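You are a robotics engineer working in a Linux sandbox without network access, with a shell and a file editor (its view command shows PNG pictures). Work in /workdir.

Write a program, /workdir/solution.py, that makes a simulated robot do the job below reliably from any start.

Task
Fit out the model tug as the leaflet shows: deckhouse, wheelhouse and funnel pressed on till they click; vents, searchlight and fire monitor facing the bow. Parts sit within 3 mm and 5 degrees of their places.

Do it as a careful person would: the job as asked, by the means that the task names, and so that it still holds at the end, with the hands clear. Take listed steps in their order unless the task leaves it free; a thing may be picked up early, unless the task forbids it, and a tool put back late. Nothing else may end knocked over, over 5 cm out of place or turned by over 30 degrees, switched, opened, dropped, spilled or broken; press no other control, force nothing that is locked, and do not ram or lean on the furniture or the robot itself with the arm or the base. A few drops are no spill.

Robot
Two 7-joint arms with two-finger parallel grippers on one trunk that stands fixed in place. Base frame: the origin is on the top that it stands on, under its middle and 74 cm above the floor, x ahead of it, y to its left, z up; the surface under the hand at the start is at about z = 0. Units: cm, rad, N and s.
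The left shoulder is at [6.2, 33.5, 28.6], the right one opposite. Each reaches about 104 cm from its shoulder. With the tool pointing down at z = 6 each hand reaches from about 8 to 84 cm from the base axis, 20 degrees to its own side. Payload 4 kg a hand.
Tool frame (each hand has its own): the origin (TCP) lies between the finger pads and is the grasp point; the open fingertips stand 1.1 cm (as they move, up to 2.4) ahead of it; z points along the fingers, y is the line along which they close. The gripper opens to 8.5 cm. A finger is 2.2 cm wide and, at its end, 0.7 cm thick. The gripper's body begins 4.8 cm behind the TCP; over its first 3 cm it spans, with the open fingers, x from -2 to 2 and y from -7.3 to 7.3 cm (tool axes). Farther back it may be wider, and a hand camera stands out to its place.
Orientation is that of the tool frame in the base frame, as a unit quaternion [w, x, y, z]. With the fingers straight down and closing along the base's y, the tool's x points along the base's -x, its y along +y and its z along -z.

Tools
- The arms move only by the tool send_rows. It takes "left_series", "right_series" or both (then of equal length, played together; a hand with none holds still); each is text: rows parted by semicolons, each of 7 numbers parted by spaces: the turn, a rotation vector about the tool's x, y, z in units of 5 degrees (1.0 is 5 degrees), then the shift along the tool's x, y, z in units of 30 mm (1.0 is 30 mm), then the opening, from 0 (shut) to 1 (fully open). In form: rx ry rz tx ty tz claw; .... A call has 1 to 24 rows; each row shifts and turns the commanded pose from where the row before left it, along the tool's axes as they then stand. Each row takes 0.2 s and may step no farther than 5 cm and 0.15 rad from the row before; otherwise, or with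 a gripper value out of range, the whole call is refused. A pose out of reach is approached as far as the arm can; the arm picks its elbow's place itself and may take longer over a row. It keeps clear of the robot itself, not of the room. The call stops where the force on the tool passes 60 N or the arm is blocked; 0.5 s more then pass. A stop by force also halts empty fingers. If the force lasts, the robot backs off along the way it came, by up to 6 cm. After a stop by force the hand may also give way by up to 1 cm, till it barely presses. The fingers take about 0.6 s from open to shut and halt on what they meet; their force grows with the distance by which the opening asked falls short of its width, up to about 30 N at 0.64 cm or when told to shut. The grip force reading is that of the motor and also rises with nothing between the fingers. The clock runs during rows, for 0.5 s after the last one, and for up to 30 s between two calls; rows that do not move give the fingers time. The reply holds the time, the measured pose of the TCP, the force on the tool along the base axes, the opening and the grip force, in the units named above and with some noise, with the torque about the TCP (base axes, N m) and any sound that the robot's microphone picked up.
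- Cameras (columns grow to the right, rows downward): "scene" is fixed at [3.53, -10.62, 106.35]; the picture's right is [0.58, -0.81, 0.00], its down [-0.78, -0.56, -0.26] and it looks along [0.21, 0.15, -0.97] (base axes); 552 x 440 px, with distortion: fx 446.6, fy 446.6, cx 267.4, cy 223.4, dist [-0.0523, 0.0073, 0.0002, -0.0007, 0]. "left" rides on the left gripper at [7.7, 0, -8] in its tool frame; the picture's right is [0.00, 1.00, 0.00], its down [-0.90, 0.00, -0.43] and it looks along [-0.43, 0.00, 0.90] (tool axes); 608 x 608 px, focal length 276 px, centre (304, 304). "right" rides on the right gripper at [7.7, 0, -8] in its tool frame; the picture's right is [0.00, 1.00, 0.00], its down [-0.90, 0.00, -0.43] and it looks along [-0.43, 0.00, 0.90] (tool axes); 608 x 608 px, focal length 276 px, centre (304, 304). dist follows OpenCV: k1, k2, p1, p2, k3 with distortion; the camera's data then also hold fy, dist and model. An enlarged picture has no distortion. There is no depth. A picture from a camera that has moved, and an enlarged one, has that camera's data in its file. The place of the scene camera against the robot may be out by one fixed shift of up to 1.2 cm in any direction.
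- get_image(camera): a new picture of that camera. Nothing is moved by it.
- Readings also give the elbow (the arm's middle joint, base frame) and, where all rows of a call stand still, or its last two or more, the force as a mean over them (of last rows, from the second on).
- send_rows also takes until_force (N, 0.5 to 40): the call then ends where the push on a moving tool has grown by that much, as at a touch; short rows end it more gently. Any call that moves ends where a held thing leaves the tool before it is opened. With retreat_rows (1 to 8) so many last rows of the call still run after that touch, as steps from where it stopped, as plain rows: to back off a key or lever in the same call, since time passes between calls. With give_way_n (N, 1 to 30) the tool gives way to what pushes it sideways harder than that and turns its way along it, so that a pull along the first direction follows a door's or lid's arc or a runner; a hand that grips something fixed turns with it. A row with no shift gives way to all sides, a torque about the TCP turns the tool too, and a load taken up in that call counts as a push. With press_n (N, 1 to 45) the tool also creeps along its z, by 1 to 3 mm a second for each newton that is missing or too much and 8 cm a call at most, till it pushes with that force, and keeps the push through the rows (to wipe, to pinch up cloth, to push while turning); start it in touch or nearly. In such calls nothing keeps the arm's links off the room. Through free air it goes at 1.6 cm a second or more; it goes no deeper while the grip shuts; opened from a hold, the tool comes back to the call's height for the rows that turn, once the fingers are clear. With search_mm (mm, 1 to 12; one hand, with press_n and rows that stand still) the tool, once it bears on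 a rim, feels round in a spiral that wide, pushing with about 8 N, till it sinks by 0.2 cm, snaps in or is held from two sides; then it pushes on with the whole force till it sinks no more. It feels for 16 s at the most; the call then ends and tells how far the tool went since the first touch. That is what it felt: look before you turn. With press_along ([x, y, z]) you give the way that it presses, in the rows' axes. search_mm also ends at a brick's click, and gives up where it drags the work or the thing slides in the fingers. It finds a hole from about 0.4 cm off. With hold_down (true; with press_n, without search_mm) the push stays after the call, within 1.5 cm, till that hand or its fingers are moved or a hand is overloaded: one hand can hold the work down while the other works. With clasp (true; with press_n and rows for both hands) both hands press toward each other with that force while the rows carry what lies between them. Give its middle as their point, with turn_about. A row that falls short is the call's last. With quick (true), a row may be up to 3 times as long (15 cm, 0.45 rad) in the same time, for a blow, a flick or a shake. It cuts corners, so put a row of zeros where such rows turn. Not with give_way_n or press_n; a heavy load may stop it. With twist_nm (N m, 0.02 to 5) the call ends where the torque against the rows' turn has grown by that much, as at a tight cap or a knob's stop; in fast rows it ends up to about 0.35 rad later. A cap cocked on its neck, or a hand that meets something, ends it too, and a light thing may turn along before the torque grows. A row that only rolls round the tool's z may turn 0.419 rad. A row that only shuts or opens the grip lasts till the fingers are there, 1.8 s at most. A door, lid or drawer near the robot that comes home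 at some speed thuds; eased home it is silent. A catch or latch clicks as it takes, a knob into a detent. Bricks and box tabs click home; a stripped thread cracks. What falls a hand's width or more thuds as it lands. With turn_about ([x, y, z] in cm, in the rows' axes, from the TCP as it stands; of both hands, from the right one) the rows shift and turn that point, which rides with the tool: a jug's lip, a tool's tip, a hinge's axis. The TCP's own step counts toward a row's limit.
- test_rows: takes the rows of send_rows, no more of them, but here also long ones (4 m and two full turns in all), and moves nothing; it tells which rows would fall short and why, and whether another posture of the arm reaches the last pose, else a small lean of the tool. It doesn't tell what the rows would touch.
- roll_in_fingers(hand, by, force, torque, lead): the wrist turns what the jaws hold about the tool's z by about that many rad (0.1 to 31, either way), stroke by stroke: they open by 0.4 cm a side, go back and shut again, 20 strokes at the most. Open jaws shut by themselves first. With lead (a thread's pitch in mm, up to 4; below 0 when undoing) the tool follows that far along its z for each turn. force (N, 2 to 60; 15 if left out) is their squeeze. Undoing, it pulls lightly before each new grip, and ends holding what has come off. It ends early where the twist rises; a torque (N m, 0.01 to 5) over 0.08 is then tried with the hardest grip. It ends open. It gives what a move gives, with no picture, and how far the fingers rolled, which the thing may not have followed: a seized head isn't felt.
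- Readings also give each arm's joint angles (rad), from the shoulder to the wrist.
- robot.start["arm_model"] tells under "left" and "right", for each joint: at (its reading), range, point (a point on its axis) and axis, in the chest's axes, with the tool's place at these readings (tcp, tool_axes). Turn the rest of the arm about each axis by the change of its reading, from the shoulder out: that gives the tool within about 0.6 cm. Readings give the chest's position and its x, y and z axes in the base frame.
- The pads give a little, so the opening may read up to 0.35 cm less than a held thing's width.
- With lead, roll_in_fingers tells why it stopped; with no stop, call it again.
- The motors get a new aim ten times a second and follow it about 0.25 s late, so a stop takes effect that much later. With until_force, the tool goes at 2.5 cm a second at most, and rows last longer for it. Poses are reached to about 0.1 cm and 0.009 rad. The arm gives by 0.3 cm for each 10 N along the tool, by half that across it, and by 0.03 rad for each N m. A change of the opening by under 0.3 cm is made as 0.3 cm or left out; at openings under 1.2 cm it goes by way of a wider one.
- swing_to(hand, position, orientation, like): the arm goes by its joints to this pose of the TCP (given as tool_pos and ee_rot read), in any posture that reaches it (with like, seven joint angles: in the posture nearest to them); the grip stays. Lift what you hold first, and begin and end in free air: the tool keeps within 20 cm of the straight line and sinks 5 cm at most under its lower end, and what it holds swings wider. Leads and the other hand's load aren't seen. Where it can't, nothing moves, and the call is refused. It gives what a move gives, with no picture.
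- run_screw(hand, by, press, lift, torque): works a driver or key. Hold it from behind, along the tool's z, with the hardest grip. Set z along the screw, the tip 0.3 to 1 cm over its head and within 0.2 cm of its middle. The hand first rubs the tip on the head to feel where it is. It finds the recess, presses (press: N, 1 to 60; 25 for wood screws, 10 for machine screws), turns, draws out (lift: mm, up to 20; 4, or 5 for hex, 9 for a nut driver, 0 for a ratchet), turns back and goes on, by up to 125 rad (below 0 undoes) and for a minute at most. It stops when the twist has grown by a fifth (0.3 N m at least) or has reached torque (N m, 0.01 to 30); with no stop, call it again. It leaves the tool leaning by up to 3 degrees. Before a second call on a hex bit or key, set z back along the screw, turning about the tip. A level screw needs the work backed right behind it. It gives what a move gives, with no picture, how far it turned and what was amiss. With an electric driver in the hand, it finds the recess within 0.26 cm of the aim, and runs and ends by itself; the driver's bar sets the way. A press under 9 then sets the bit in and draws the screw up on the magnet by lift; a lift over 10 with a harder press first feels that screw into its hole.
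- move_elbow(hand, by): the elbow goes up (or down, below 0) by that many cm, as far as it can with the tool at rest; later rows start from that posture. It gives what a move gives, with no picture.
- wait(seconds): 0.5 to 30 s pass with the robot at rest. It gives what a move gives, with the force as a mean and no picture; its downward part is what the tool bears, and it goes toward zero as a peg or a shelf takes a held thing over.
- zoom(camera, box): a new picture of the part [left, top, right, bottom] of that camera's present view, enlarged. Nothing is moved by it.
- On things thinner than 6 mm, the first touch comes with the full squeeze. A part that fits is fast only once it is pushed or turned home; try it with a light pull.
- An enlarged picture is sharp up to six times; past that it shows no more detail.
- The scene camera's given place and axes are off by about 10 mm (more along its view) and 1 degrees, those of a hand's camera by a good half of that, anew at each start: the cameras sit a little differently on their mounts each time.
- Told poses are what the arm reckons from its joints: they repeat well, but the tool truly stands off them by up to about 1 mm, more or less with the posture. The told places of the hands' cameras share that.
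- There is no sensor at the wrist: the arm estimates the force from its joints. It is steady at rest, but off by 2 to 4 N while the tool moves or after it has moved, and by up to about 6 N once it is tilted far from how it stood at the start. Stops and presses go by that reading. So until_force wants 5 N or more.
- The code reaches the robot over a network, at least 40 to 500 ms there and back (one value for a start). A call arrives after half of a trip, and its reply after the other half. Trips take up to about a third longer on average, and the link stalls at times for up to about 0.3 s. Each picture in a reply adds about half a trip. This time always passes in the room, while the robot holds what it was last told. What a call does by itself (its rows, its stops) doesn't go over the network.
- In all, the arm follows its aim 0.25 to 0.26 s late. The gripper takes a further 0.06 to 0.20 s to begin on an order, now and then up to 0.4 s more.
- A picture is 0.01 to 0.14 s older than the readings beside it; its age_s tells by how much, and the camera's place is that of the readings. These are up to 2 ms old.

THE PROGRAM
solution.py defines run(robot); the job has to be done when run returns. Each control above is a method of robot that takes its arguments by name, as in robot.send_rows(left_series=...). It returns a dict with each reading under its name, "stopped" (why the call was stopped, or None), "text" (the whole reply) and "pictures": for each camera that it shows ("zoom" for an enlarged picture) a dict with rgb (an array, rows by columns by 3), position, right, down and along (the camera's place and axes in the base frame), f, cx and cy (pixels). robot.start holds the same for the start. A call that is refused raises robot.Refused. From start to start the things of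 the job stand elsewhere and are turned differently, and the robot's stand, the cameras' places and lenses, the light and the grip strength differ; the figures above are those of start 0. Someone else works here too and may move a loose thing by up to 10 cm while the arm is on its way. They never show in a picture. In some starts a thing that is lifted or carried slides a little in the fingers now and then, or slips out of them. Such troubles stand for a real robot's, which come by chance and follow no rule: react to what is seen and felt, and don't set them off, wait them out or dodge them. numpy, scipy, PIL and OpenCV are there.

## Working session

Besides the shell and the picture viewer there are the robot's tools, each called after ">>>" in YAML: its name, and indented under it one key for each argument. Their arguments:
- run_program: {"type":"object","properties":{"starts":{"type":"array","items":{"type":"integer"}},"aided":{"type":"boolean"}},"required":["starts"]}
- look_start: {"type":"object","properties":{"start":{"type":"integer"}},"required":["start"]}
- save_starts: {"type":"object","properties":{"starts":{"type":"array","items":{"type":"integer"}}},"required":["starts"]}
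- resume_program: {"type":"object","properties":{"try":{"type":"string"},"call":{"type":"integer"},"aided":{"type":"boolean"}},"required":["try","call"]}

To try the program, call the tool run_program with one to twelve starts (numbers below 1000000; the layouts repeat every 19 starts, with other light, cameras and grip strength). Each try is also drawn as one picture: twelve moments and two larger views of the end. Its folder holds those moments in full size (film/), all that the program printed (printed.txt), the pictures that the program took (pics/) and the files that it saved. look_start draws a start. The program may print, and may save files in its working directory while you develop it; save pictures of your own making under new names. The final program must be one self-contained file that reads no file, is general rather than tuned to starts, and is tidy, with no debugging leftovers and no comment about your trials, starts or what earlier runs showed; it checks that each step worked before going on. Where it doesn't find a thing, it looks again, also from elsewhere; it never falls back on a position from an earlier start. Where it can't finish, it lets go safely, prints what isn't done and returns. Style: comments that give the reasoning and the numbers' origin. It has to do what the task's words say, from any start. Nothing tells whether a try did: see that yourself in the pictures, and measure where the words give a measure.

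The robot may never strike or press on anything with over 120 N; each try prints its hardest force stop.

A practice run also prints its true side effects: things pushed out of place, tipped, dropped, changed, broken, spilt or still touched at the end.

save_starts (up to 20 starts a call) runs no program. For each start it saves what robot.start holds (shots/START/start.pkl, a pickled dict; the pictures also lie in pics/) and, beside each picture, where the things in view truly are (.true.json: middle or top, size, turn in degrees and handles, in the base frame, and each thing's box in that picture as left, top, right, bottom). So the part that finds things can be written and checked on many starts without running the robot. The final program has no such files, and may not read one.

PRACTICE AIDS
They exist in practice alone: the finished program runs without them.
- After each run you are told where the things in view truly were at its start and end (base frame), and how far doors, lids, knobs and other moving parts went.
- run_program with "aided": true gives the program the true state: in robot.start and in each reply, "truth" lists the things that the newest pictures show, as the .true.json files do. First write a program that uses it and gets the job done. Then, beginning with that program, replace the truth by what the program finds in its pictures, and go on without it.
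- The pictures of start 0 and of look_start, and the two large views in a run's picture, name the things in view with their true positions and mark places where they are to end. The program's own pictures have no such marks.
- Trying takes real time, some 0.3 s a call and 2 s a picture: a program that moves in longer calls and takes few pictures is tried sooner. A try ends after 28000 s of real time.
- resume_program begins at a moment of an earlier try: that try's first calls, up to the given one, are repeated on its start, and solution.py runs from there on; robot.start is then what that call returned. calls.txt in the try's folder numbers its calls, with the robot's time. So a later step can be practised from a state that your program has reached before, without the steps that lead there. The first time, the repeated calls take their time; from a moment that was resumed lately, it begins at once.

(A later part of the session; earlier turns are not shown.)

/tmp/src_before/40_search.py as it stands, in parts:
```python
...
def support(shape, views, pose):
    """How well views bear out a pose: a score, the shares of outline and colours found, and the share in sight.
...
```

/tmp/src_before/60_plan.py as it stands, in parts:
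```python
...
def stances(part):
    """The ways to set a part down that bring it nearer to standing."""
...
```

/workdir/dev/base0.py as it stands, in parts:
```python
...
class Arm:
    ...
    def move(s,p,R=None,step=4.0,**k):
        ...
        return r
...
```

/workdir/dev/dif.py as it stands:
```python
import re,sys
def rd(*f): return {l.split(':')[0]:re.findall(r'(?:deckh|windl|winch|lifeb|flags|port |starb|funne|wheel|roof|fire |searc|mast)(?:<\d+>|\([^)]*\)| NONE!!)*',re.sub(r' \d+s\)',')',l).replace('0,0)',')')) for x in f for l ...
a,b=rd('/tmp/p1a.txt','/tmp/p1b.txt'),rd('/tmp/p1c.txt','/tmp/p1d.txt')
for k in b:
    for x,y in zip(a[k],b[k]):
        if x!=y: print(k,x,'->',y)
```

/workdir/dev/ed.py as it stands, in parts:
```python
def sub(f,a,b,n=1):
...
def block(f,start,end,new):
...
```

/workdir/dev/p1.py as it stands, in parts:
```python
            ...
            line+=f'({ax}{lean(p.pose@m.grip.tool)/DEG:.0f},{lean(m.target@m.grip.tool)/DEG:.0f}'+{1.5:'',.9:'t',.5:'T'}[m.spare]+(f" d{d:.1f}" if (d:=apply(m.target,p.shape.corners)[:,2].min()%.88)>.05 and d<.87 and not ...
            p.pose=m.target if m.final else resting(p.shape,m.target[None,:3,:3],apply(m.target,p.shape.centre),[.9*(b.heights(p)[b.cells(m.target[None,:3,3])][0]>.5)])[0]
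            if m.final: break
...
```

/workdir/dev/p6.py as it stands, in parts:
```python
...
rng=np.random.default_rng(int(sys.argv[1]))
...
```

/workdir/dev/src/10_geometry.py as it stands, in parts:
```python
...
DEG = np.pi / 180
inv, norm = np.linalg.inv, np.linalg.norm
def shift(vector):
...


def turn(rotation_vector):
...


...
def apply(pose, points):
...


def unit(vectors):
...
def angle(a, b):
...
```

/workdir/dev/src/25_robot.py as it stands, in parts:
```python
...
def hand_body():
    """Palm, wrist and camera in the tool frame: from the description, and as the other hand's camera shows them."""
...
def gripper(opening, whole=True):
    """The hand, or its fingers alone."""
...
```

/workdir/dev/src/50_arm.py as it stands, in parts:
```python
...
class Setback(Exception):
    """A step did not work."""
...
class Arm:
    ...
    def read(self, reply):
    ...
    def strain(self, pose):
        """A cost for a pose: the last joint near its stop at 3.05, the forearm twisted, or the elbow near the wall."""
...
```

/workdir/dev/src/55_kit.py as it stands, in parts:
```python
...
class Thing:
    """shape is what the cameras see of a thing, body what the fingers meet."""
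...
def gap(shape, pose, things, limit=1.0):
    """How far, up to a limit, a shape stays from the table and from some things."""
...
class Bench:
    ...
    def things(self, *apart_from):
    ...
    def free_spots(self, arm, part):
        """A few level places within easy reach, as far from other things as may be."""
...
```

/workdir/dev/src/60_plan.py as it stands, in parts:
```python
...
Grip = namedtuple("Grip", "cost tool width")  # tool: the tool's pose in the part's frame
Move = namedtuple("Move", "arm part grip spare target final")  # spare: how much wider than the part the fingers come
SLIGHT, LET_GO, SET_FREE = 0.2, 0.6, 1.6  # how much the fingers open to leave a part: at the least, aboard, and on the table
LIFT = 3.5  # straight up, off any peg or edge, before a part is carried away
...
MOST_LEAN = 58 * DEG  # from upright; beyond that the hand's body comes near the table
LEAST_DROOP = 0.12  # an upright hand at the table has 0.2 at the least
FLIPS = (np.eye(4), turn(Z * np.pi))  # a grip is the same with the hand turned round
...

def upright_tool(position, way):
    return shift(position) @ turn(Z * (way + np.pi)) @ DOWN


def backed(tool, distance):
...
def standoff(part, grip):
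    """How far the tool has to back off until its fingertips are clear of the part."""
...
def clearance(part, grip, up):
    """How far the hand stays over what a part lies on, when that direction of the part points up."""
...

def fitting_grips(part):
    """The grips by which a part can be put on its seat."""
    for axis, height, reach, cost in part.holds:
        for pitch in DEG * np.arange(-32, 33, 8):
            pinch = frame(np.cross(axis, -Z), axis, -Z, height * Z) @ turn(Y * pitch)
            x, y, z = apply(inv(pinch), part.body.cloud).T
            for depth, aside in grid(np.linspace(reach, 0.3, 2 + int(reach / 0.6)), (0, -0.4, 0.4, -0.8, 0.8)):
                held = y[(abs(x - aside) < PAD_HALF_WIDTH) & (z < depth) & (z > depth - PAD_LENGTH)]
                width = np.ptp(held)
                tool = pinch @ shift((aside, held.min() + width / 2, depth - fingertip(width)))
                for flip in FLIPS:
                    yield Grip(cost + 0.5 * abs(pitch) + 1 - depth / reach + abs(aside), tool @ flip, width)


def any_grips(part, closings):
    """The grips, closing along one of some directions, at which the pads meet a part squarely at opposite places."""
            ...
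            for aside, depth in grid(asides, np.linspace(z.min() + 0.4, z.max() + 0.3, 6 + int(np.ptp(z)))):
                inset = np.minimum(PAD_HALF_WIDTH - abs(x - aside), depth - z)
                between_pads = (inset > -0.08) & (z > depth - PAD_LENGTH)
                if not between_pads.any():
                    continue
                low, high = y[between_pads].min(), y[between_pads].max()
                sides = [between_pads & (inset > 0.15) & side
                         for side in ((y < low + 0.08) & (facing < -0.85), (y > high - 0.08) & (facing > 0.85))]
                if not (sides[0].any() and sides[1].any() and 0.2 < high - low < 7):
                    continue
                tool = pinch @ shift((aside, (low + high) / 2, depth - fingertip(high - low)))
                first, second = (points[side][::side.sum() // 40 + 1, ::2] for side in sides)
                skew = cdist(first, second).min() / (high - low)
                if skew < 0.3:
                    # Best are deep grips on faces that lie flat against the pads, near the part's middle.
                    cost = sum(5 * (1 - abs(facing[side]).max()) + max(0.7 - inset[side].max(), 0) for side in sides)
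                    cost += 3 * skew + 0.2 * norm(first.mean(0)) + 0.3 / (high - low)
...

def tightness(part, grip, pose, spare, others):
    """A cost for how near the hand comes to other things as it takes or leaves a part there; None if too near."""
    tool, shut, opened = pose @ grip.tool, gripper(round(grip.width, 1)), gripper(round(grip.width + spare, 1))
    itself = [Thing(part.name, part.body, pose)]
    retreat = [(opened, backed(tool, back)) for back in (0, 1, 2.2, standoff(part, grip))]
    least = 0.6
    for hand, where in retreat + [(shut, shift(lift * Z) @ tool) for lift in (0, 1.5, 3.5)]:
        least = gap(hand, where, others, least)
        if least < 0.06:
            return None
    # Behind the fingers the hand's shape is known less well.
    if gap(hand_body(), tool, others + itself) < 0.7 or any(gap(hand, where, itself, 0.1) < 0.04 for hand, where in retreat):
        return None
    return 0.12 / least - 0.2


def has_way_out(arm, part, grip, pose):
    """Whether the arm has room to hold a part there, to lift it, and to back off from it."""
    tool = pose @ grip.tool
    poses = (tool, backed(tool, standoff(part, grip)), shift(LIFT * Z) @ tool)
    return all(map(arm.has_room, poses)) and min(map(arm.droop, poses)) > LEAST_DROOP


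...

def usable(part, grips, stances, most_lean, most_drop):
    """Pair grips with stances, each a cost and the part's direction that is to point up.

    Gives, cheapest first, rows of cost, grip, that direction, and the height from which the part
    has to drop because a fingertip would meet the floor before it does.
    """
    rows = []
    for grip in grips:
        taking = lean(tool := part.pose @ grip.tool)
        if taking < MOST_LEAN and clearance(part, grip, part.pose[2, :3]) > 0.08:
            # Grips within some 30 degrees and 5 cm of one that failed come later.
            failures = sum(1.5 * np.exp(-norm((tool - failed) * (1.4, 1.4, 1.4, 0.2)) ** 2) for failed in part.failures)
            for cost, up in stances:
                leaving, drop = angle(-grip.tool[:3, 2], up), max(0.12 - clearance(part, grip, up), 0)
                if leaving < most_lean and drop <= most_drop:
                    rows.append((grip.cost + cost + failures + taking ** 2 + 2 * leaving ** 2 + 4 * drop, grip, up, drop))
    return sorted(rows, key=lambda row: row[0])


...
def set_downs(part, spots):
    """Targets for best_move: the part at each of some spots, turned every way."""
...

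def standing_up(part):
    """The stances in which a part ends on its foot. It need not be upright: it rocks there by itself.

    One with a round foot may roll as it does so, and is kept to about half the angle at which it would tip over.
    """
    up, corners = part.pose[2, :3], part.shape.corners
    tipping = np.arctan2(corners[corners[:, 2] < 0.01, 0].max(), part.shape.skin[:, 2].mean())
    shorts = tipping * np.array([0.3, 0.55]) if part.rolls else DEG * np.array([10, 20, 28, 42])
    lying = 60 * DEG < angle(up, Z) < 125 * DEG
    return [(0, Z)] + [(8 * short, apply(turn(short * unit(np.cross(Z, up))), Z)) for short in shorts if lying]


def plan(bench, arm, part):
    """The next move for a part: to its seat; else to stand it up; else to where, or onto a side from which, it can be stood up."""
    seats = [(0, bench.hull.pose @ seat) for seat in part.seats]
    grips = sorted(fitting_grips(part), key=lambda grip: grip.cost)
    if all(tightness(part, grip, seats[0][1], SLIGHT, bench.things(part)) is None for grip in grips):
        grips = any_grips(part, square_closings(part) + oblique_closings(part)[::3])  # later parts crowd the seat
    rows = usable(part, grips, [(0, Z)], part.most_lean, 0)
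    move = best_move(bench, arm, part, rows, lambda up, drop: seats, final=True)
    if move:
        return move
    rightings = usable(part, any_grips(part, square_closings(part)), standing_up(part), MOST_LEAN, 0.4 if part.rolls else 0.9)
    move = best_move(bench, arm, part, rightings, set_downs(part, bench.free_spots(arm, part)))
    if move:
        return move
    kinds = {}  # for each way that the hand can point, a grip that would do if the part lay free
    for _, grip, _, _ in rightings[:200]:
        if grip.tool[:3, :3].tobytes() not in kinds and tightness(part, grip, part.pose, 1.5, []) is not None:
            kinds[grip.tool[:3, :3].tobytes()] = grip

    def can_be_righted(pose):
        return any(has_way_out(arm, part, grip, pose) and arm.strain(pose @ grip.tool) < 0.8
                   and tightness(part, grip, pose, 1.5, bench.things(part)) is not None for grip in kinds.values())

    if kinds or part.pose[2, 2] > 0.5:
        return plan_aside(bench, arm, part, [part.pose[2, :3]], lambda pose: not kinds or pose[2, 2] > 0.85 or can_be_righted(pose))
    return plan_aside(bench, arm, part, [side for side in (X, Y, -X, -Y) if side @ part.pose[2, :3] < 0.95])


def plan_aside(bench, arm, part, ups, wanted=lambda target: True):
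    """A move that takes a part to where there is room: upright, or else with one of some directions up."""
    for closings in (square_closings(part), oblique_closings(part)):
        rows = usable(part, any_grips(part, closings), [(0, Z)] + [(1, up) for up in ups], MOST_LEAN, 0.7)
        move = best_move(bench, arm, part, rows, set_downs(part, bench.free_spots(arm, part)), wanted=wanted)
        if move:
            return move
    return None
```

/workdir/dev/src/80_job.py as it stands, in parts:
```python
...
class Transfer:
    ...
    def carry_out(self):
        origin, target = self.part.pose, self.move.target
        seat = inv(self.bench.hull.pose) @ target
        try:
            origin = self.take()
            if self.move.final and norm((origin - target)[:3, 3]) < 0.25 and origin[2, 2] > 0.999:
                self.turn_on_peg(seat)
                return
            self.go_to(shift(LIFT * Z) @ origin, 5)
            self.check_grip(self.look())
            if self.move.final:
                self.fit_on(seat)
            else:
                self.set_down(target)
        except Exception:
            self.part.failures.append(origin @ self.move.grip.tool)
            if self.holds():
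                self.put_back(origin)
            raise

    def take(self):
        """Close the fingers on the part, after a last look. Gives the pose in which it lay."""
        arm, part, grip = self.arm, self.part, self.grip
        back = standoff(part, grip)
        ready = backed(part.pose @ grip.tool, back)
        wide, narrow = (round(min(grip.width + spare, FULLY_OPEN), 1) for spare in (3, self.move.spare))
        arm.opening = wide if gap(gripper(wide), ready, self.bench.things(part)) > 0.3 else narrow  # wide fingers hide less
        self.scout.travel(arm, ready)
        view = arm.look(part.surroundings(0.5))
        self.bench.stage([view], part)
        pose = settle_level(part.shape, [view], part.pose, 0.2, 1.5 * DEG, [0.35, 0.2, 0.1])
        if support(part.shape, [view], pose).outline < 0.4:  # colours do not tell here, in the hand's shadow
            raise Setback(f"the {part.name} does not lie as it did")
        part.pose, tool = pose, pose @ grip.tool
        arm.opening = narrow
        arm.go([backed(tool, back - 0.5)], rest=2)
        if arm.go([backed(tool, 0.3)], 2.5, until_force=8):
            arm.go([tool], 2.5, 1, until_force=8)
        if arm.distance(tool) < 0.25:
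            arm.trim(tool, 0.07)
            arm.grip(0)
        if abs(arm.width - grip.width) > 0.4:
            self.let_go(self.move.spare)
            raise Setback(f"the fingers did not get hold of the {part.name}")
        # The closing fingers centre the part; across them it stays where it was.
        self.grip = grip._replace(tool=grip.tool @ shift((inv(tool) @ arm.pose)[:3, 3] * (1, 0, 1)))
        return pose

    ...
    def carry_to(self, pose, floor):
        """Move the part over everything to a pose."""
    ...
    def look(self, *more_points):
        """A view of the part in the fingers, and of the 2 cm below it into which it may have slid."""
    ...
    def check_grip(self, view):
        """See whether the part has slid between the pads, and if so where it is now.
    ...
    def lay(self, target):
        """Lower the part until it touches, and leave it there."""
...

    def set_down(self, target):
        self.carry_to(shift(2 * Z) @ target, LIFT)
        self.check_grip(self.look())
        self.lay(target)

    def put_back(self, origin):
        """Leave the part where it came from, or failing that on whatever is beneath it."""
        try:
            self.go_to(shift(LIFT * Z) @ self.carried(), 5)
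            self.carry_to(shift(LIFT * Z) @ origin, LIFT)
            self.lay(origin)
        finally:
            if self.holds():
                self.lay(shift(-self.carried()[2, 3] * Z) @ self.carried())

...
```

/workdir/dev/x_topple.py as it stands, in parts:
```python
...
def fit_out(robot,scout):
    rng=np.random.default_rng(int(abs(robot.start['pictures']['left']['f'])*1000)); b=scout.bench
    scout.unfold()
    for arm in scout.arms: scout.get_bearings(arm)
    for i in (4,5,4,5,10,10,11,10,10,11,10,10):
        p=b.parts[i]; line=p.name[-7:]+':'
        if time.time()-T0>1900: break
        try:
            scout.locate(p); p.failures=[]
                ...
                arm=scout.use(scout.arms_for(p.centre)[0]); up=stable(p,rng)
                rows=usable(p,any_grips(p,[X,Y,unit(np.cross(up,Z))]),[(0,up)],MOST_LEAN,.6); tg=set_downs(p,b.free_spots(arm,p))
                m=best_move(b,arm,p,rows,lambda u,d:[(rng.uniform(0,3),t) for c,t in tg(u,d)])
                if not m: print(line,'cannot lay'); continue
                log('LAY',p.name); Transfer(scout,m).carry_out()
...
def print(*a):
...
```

```bash
cd /workdir/dev; python3 - <<'E'
from ed import *
f='src/60_plan.py'
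sub(f,'0.2 < high - low < 7','0.45 < high - low < 7')
block(f,'def tightness(','def has_way_out(','''def elbow_room(part, grip, pose, spare, others):
    """How near, up to 0.6 cm, the hand comes to other things as it takes or leaves a part there.

    It comes from above and goes that way, and a mast's yard may reach over it.
    """
    tool, shut, opened = pose @ grip.tool, gripper(round(grip.width, 1)), gripper(round(grip.width + spare, 1))
    stages = [(opened, backed(tool, back)) for back in (0, 1, 2.2)]
    for hand, low in ((shut, tool), (opened, backed(tool, standoff(part, grip)))):
        stages += [(hand, shift(lift * Z) @ low) for lift in (0, 1.5, 3.5, 5.5)]
    least = gap(hand_body(), tool, others, 1.25) - 0.65  # behind the fingers the hand's shape is known less well
    for hand, where in stages:
        if least > LEAST_ROOM:
            least = gap(hand, where, others, least)
    return least


def tightness(part, grip, pose, spare, others):
    """A cost for taking or leaving a part there; None if the hand would brush other things or the part itself."""
    room = elbow_room(part, grip, pose, spare, others)
    tool, opened, itself = pose @ grip.tool, gripper(round(grip.width + spare, 1)), [Thing(part.name, part.body, pose)]
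    if (room <= LEAST_ROOM or gap(hand_body(), tool, itself) < 0.7
            or any(gap(opened, backed(tool, back), itself, 0.1) < 0.04 for back in (0, 1, 2.2))):
        return None
    return 0.12 / room - 0.2


''')
sub(f,'LEAST_DROOP = ','LEAST_ROOM = 0.06  # between the fingers and a neighbour: the vents leave little more\nLEAST_DROOP = ')
block(f,'def usable(','    rows = []','''def usable(part, grips, stances, most_lean):
    """Pair grips with stances.

    Gives, cheapest first, rows of cost, grip, the part's direction that is to point up, and the
    height from which the part has to drop because a fingertip would meet the floor before it does.
    """
''')
sub(f,'for cost, up in stances:','for cost, up, most_drop in stances:')
sub(f,'max(0.12 - clearance(part, grip, up), 0)\n','shortfall(part, grip, up)\n')
sub(f,'''def fitting_grips(part):''','''def shortfall(part, grip, up):
    """From what height a part has to drop, because a fingertip would meet the floor before it does."""
    return max(0.12 - clearance(part, grip, up), 0)


def fitting_grips(part):''')
sub(f,'''    """Pair grips with stances.

    Gives, cheapest first, rows of cost, grip, the part's direction that is to point up, and the
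    height from which the part has to drop because a fingertip would meet the floor before it does.
    """
''','''    """Pair grips with stances. Gives, cheapest first, rows of cost, grip, the direction to point up, and the drop."""
''')
sub(f,'Move = namedtuple','Stance = namedtuple("Stance", "cost up most_drop")  # up: the part\'s direction that points up as it is let go\nMove = namedtuple')
block(f,'def standing_up(','def plan(bench','''def standing_up(part):
    """The stances in which a part ends on its foot. A squat one need not be upright: it topples there by itself."""
    up, corners = part.pose[2, :3], part.shape.corners
    shorts, most_drops = [10, 20, 28, 42], (0.9, 0.9)
    if part.rolls:  # on its round foot it bounces over easily, so it stays 10 degrees short of tipping, and barely drops
        tipping = np.arctan2(corners[corners[:, 2] < 0.01, 0].max(), part.shape.skin[:, 2].mean())
        shorts, most_drops = [15] * int(tipping > 25 * DEG), (0.45, 0.1)
    return [Stance(0, Z, most_drops[0])] + [
        Stance(8 * short, apply(turn(short * unit(np.cross(Z, up))), Z), most_drops[1])
        for short in DEG * np.array(shorts) if 60 * DEG < angle(up, Z) < 125 * DEG]


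''')
sub(f,'usable(part, grips, [(0, Z)], part.most_lean, 0)','usable(part, grips, [Stance(0, Z, 0)], part.most_lean)')
sub(f,'standing_up(part), MOST_LEAN, 0.4 if part.rolls else 0.9)','standing_up(part), MOST_LEAN)')
sub(f,'''        rows = usable(part, any_grips(part, closings), [(0, Z)] + [(1, up) for up in ups], MOST_LEAN, 0.7)
''','''        rows = usable(part, any_grips(part, closings), standing_up(part)[:1] + [Stance(1, up, 0.7) for up in ups], MOST_LEAN)
''')
t=open(f).read().rstrip()+'''


def leaving_place(bench, move, ups):
    """Where to set a part down as the fingers hold it by now: as near to the move's target as the hand has room."""
    arm, part, grip = move.arm, move.part, move.grip
    targets = set_downs(part, bench.free_spots(arm, part))
    for up in (up for up in ups if angle(-grip.tool[:3, 2], up) < MOST_LEAN + 5 * DEG):
        poses = [pose for _, pose in targets(up, shortfall(part, grip, up))]
        for pose in sorted(poses, key=lambda pose: unlikeness(pose, move.target) + arm.strain(pose @ grip.tool)):
            if has_way_out(arm, part, grip, pose) and elbow_room(part, grip, pose, SET_FREE, bench.things(part)) > LEAST_ROOM:
                return pose
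    raise Setback(f"there is no room to leave the {part.name}")
'''
open(f,'w').write(t)
sub(f,'norm((tool - failed) * (1.4, 1.4, 1.4, 0.2)) ** 2','unlikeness(tool, failed) ** 2')
sub(f,'''            # Grips within some 30 degrees and 5 cm of one that failed come later.
''','''            # Grips like one that failed come later.
''')
sub(f,'''def upright_tool(''','''def unlikeness(first, second):
    """How far apart two poses are: 1 is some 30 degrees or 5 cm."""
    return norm((first - second) * (1.4, 1.4, 1.4, 0.2))


def upright_tool(''')
f='src/80_job.py'
block(f,'    def set_down(self','    def put_back(','''    def set_down(self, origin):
        """Leave the part as planned or, if it has slid too far for that, on the side on which it lay."""
        ups = self.move.target[2, :3], origin[2, :3]
        first = leaving_place(self.bench, self.move._replace(grip=self.grip), ups)
        self.carry_to(shift(2 * Z) @ first, LIFT)
        self.check_grip(self.look())
        target = leaving_place(self.bench, self.move._replace(grip=self.grip, target=first), ups)
        if unlikeness(first, target) > 0.3:
            self.carry_to(shift(2 * Z) @ target, LIFT)
        self.lay(target)

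''')
sub(f,'self.set_down(target)','self.set_down(origin)')
sub(f,'''        if support(part.shape, [view], pose).outline < 0.4:  # colours do not tell here, in the hand's shadow
            raise''','''        evidence = support(part.shape, [view], pose)
        if evidence.shown < 0.3:
            pose = part.pose
        elif evidence.outline < 0.4:  # colours do not tell here, in the hand's shadow
            raise''')
sub('x_topple.py','[(0,up)],MOST_LEAN,.6)','[Stance(0,up,.9)],MOST_LEAN)')
sub('x_topple.py',"print(line,'cannot lay')","builtins.print(line,'cannot lay')")
E
sed -n '/^def plan(bench/,/^def plan_aside/p' src/60_plan.py | tail -12; ./lg 024_start293 190 | grep -v "others\|trim" | grep -A6 -m1 "lean 32->45"; export OMP_NUM_THREADS=1; python3 p6.py 1 10 10 10 10 10 10 10 10 & python3 p6.py 2 4 4 4 7 7 7 11 11 5 5 > /tmp/o2; wait; cat /tmp/o2
```

```text
            kinds[grip.tool[:3, :3].tobytes()] = grip

    def can_be_righted(pose):
        return any(has_way_out(arm, part, grip, pose) and arm.strain(pose @ grip.tool) < 0.8
                   and tightness(part, grip, pose, 1.5, bench.things(part)) is not None for grip in kinds.values())

    if kinds or part.pose[2, 2] > 0.5:
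        return plan_aside(bench, arm, part, [part.pose[2, :3]], lambda pose: not kinds or pose[2, 2] > 0.85 or can_be_righted(pose))
    return plan_aside(bench, arm, part, [side for side in (X, Y, -X, -Y) if side @ part.pose[2, :3] < 0.95])


def plan_aside(bench, arm, part, ups, wanted=lambda target: True):
PLAN fire monitor right 2s at 1221s #698 final=False w=1.09 y=[-0.97 -0.24 0.] tip=[-0.1 0.39 0.33] lean 32->45 spare 1.5 take=[41.36 -42.65 3.06] leave=[42.38 -39.88 2.59]
 take fire monitor v[115] 5:81/90/100 c=[41.19 -42.05 0.45] t92 y73 TRUE d=[-0.1 -0.1 0] t93 y73
 go grip #711 t=774 p=[41.37 -42.73 3.07] F=[-2. 1. -2.] w=1.08 
!! The fire monitor has slid in the fingers.
 grip v116 55 65 65 66 47 65 45 68 59 [-0.32 0.01 0.25] [13.3 -22.5 -4.5] w=1.08 t115 y73 TRUE d=[0.5 -0.2 0.2] t113 y74
 go lay #720 t=789 until_force=5 p=[40.94 -41.77 2.87] F=[0 1. 2.] w=1.08 
 go grip #721 t=790 p=[40.93 -41.77 2.88] F=[0 0 2.] w=2.69 
8 fire monitor [-0.2 -1.  -0. ] (8,8) (56,19) short 15 drop -0.00 w 1.10 y [-1.   0.2 -0. ] tip [-0.16 -0.68  0.25] cost 1.3 clear 0.34 2s
9 fire monitor [-0.2 -1.  -0. ] (56,19) short 15 drop -0.00 w 1.10 y [-1.   0.2 -0. ] tip [-0.16 -0.68  0.25] cost 1.3 clear 0.34 0s
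15 fire monitor [-0.2  1.   0. ] (48,27) short 15 drop 0.00 w 1.14 y [ 1.   0.2 -0. ] tip [-0.1   0.49  0.39] cost 1.3 clear 0.23 0s
13 fire monitor [-0.2  1.  -0. ] (0,0) (48,27) short 15 drop -0.00 w 1.14 y [-1.  -0.2  0. ] tip [-0.1   0.49  0.39] cost 1.4 clear 0.23 2s
6 fire monitor [-0.2  1.  -0. ] (48,27) short 15 drop -0.00 w 1.14 y [-1.  -0.2  0. ] tip [-0.1   0.49  0.39] cost 1.4 clear 0.23 1s
3 fire monitor [-0.2  1.  -0. ] (48,27) short 15 drop 0.00 w 1.14 y [ 1.   0.2 -0. ] tip [-0.1   0.49  0.39] cost 1.3 clear 0.23 1s
10 fire monitor [-0.2  1.  -0. ] (0,0) (48,27) short 15 drop 0.00 w 1.14 y [-1.  -0.2  0. ] tip [-0.1   0.49  0.39] cost 1.4 clear 0.23 2s
14 fire monitor [-0.2 -1.  -0. ] (57,20) short 15 drop 0.00 w 1.09 y [-1. -0. -0.] tip [-0.   -0.82  0.3 ] cost 2.2 clear 0.16 1s
15 flagstaff [ 0.1  1.  -0.1] (0,0) (56,39) short 0 drop 0.22 w 1.07 y [ 1.  -0.1 -0. ] tip [0.07 0.68 0.59] cost 2.0 clear 0.36 5s
4 flagstaff [ 0.1  1.  -0.1] NONE 61s
14 flagstaff [ 0.1  1.  -0.1] (40,40) (56,39) short 0 drop 0.21 w 1.07 y [ 1.  -0.1 -0. ] tip [0.07 0.68 0.59] cost 2.0 clear 0.36 3s
16 funnel [ 0.8 -0.6 -0. ] (32,43) short 15 drop 0.00 w 2.58 y [-0.6 -0.8 -0. ] tip [-0.18  0.14  1.49] cost 0.2 clear 0.55 2s
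12 funnel [ 0.6 -0.8 -0. ] (16,16) (48,42) short 0 drop 0.00 w 2.58 y [0.8 0.6 0. ] tip [-0.12  0.16  1.27] cost 0.2 clear 0.34 3s
4 funnel [-0.8  0.6 -0. ] (16,16) (32,43) short 15 drop -0.00 w 2.58 y [ 0.6  0.8 -0. ] tip [-0.04  0.03  1.03] cost 0.4 clear 0.82 4s
11 searchlight [-1.  -0.   0.1] (0,0) (56,28) short 0 drop -0.00 w 1.22 y [-0.  1. -0.] tip [-0.52 -0.01  1.08] cost 0.8 clear 0.26 3s
5 searchlight [ 0.1 -1.   0. ] (2,2) (56,32) short 0 drop 11.10 w 1.38 y [-1. -0. -0.] tip [ 0.04 -0.52  1.12] cost 1.7 clear 0.13 1s
2 port vent [ 0.6 -0.8 -0. ] (40,2) (56,34) short 0 drop -0.00 w 1.31 y [-1. -0. -0.] tip [ 0.06 -0.48  1.62] cost 0.7 clear 0.32 3s
16 port vent [ 0.6 -0.8 -0. ] (8,30) (8,8) (40,50) short 0 drop 0.00 w 1.31 y [1. 0. 0.] tip [ 0.06 -0.17  1.61] cost 0.6 clear 0.21 4s
```

```bash
cd /workdir/dev; python3 - <<'E'
from ed import *
sub('src/60_plan.py','(0.45, 0.1)','(0.5, 0.1)')
sub('x_topple.py','[Stance(0,up,.9)],MOST_LEAN)','[Stance(0,up,.9)]+[Stance(rng.uniform(0,4),unit(u+.9*Z),.5) for u in (X,-X,Y,-Y)],MOST_LEAN)')
sub('x_topple.py','(4,5,4,5,10,10,11,10,10,11,10,10)','(4,4,10,10,10,10,10,10,10)')
sub('x_topple.py','>1900','>1500')
E
export OMP_NUM_THREADS=1; python3 p6.py 2 4 4 4 4 4 & python3 p6.py 3 10 10 10 10 12 12 12 > /tmp/o2; wait; cat /tmp/o2;  python3 mk.py x_debug.py x_topple.py; cp /tmp/p1a /tmp/p1a.txt; cp /tmp/p1b /tmp/p1b.txt; sed -i 's/p.pose=m.target if m.final else resting(p.shape,m.target\[None,:3,:3\]/p.pose=m.target if m.final else resting(p.shape,(tip_onto(m.target[:3,2],Z)@m.target if m.target[2,2]>.7 else m.target)[None,:3,:3]/' p1.py; (python3 p1.py 0 1 2 3 4 5 6 7 8 > /tmp/p1c.txt & python3 p1.py 9 10 11 12 13 14 15 16 17 18 > /tmp/p1d.txt; wait); python3 dif.py
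```

```text
15 flagstaff [ 0.1  1.  -0.1] (0,0) (56,39) short 0 drop 0.22 w 1.07 y [ 1.  -0.1 -0. ] tip [0.07 0.68 0.59] cost 2.0 clear 0.36 3s
4 flagstaff [ 0.1  1.  -0.1] (48,47) short 0 drop 0.47 w 1.07 y [1. 0. 0.] tip [0.   0.51 0.45] cost 1.6 clear 0.18 1s
14 flagstaff [ 0.1  1.  -0.1] (48,47) short 0 drop 0.47 w 1.07 y [1. 0. 0.] tip [0.   0.52 0.45] cost 1.6 clear 0.17 1s
16 flagstaff [ 0.1  1.  -0.1] (8,8) (48,47) short 0 drop 0.47 w 1.07 y [ 1.  -0.1 -0. ] tip [0.06 0.52 0.45] cost 1.7 clear 0.31 2s
14 flagstaff [ 0.1 -1.  -0.1] (16,16) (56,39) short 0 drop 0.21 w 1.07 y [-1.  -0.1 -0. ] tip [ 0.07 -0.68  0.6 ] cost 2.4 clear 0.36 2s
15 fire monitor [-0.2  1.  -0. ] (8,8) (48,27) short 15 drop 0.00 w 1.14 y [-1.  -0.2  0. ] tip [-0.1   0.49  0.39] cost 1.3 clear 0.23 1s
1 fire monitor [-0.2  1.  -0. ] (0,0) (48,27) short 15 drop -0.00 w 1.14 y [-1.  -0.2  0. ] tip [-0.1   0.49  0.39] cost 1.4 clear 0.23 1s
15 fire monitor [-0.2  1.  -0. ] (48,27) short 15 drop 0.00 w 1.14 y [ 1.   0.2 -0. ] tip [-0.1   0.49  0.39] cost 1.3 clear 0.23 0s
13 fire monitor [-0.2  1.  -0. ] (8,8) (48,27) short 15 drop -0.00 w 1.14 y [ 1.   0.2 -0. ] tip [-0.1   0.49  0.39] cost 1.3 clear 0.23 2s
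9 mast [-1.  -0.1 -0.1] (4,4) (40,53) short 0 drop -0.00 w 1.28 y [ 0.1 -1.   0. ] tip [-0.39 -0.03  1.08] cost 1.5 clear 0.37 2s
13 mast [ 1.  -0.1 -0.1] (9,9) (56,37) short 0 drop -0.00 w 1.28 y [ 0. -1. -0.] tip [ 0.58 -0.    1.1 ] cost 1.6 clear 0.28 2s
1 mast [-1.  -0.1 -0.1] (48,45) short 0 drop -0.00 w 1.28 y [ 0.1 -1.   0. ] tip [-0.49 -0.03  1.09] cost 1.5 clear 0.37 1s
0 windl<115>(y24,24)<115>(y40,47)<28>(y0,28)(x) -> windl<115>(y~24,24)<115>(y32,55)(x)
0 winch<104>(y16,46)<42>(y0,42)(y) -> winch<104>(y16,46)(y)
2 starb(y~18,18)(x) -> starb(y~20,20)(x)
4 starb(y32,32)(x) -> starb(y32,32)(x8,8)
4 funne<92>(x~24,24)<92>(x~48,44 d0.3)(x) -> funne<92>(x~24,24)<92>(x~40,37)(x)
5 mast<93>(y5,5)<93>(y40,53)(x) -> mast<93>(y5,5)<93>(y56,37)(x)
7 searc<89>(x2,2)<89>(x48,41)(x) -> searc<89>(z8,8)<89>(x32,57)(x)
8 port <82>(x~48,34)(x) -> port <82>(x~40,42)(x)
8 roof<16>(y16,0) -> roof<16>(y13,8)
8 fire <91>(x~8,8)<91>(x~48,43 d0.5)(y) -> fire <91>(x~8,8)<91>(x~48,28)(y)
10 port (x16,16) -> port (x8,8)
10 funne(y) -> funne(y8,8)
11 winch<24>(y~30,48)(y) -> winch<24>(y~30,30)(y)
12 lifeb<81>(y8,47)<42>(y8,34)(x) -> lifeb<81>(y8,47)(x)
13 funne(y~) -> funne(y~8,8)
14 port <58>(x~24,24)<58>(x58,0) -> port <58>(x~16,16)<58>(x58,0)
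18 funne<89>(x32,57t d0.5)(y~) -> funne<89>(z8,8)<89>(x56,33)(x~)
18 mast<93>(z32,32)<93>(y56,37)(x) -> mast<93>(z32,32)<93>(y40,53)(x)
```

```bash
cd /workdir/dev; ls; wc -l src/*; ls /workdir; cat x_topple.py
```

```text
b1.py
base0.py
cal0.py
cal19.pkl
cal19.py
cal7.pkl
cal7b.pkl
cams.pkl
col.pkl
col.py
dif.py
draw.py
e1.py
e2.py
e3.py
e4.py
e5.py
ed.py
f1.py
f2.py
furn.pkl
g1.py
g2.py
i1.py
i2.py
joint.py
lg
m1.py
meas.py
mk.py
models.txt
models0.txt
models_head.txt
mont.py
old_70_job.txt
opt.py
opt2.py
opt7.py
p1.py
p2.py
p3.py
p4.py
p5.py
p6.py
q1.py
q2.py
q3.py
q4.py
rv.py
s1.py
s2.py
src
st.py
sv.py
t1.py
t2.py
t3.py
th.py
tools.py
w1.py
x_again.py
x_debug.py
x_exp.py
x_fault.py
x_probe.py
x_room.py
x_survey.py
x_topple.py
x_tw.py
y1.py
   266 src/10_geometry.py
   179 src/20_models.py
    47 src/25_robot.py
   175 src/30_view.py
   245 src/40_search.py
   198 src/50_arm.py
   157 src/55_kit.py
   327 src/60_plan.py
   262 src/70_scout.py
   345 src/80_job.py
  2201 total
__pycache__
data
dev
pics
runs
shots
solution.py
start0
def stable(p,rng):
    c=p.shape.skin.mean(0); d=unit(rng.normal(size=3)*(1,1,.1))
    for _ in range(300):
        t=unit(d+.04*rng.normal(size=(30,3))); t=np.vstack([t,d]); d=t[((p.shape.corners-c)@t.T).max(0).argmin()]
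    return -d
def fit_out(robot,scout):
    rng=np.random.default_rng(int(abs(robot.start['pictures']['left']['f'])*1000)); b=scout.bench
    scout.unfold()
    for arm in scout.arms: scout.get_bearings(arm)
    for i in (4,4,10,10,10,10,10,10,10):
        p=b.parts[i]; line=p.name[-7:]+':'
        if time.time()-T0>1500: break
        try:
            scout.locate(p); p.failures=[]
            if p.pose[2,2]>.9:
                arm=scout.use(scout.arms_for(p.centre)[0]); up=stable(p,rng)
                rows=usable(p,any_grips(p,[X,Y,unit(np.cross(up,Z))]),[Stance(0,up,.9)]+[Stance(rng.uniform(0,4),unit(u+.9*Z),.5) for u in (X,-X,Y,-Y)],MOST_LEAN); tg=set_downs(p,b.free_spots(arm,p))
                m=best_move(b,arm,p,rows,lambda u,d:[(rng.uniform(0,3),t) for c,t in tg(u,d)])
                if not m: builtins.print(line,'cannot lay'); continue
                log('LAY',p.name); Transfer(scout,m).carry_out()
            for _ in range(6):
                m=next_move(scout,p)
                if p.pose[2,2]>.9: line+=' UP'; break
                if m.final: line+=' final?'; break
                lv=.88*(b.heights(p)[b.cells(m.target[None,:3,3])][0]>.5)
                line+=f' ({lean(p.pose@m.grip.tool)/DEG:.0f},{lean(m.target@m.grip.tool)/DEG:.0f}'+(f' s{angle(m.target[:3,2],Z)/DEG:.0f} d{apply(m.target,p.shape.corners)[:,2].min()-lv:.2f})' if m.target[2,2]>.5 else ')')
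                try: Transfer(scout,m).carry_out()
                except Setback as e: line+=f' [{str(e)[-28:]}]'
        except Setback as e: line+=f' [{e}]'
        builtins.print(line); log('RESULT',line)
    TRUTH.clear(); raise Setback('end')
def print(*a):
    log('!!',*a)
    if 'real' in a[0] or 'Stopped' in a[0]: builtins.print(*a)
def verdict(r): pass
```

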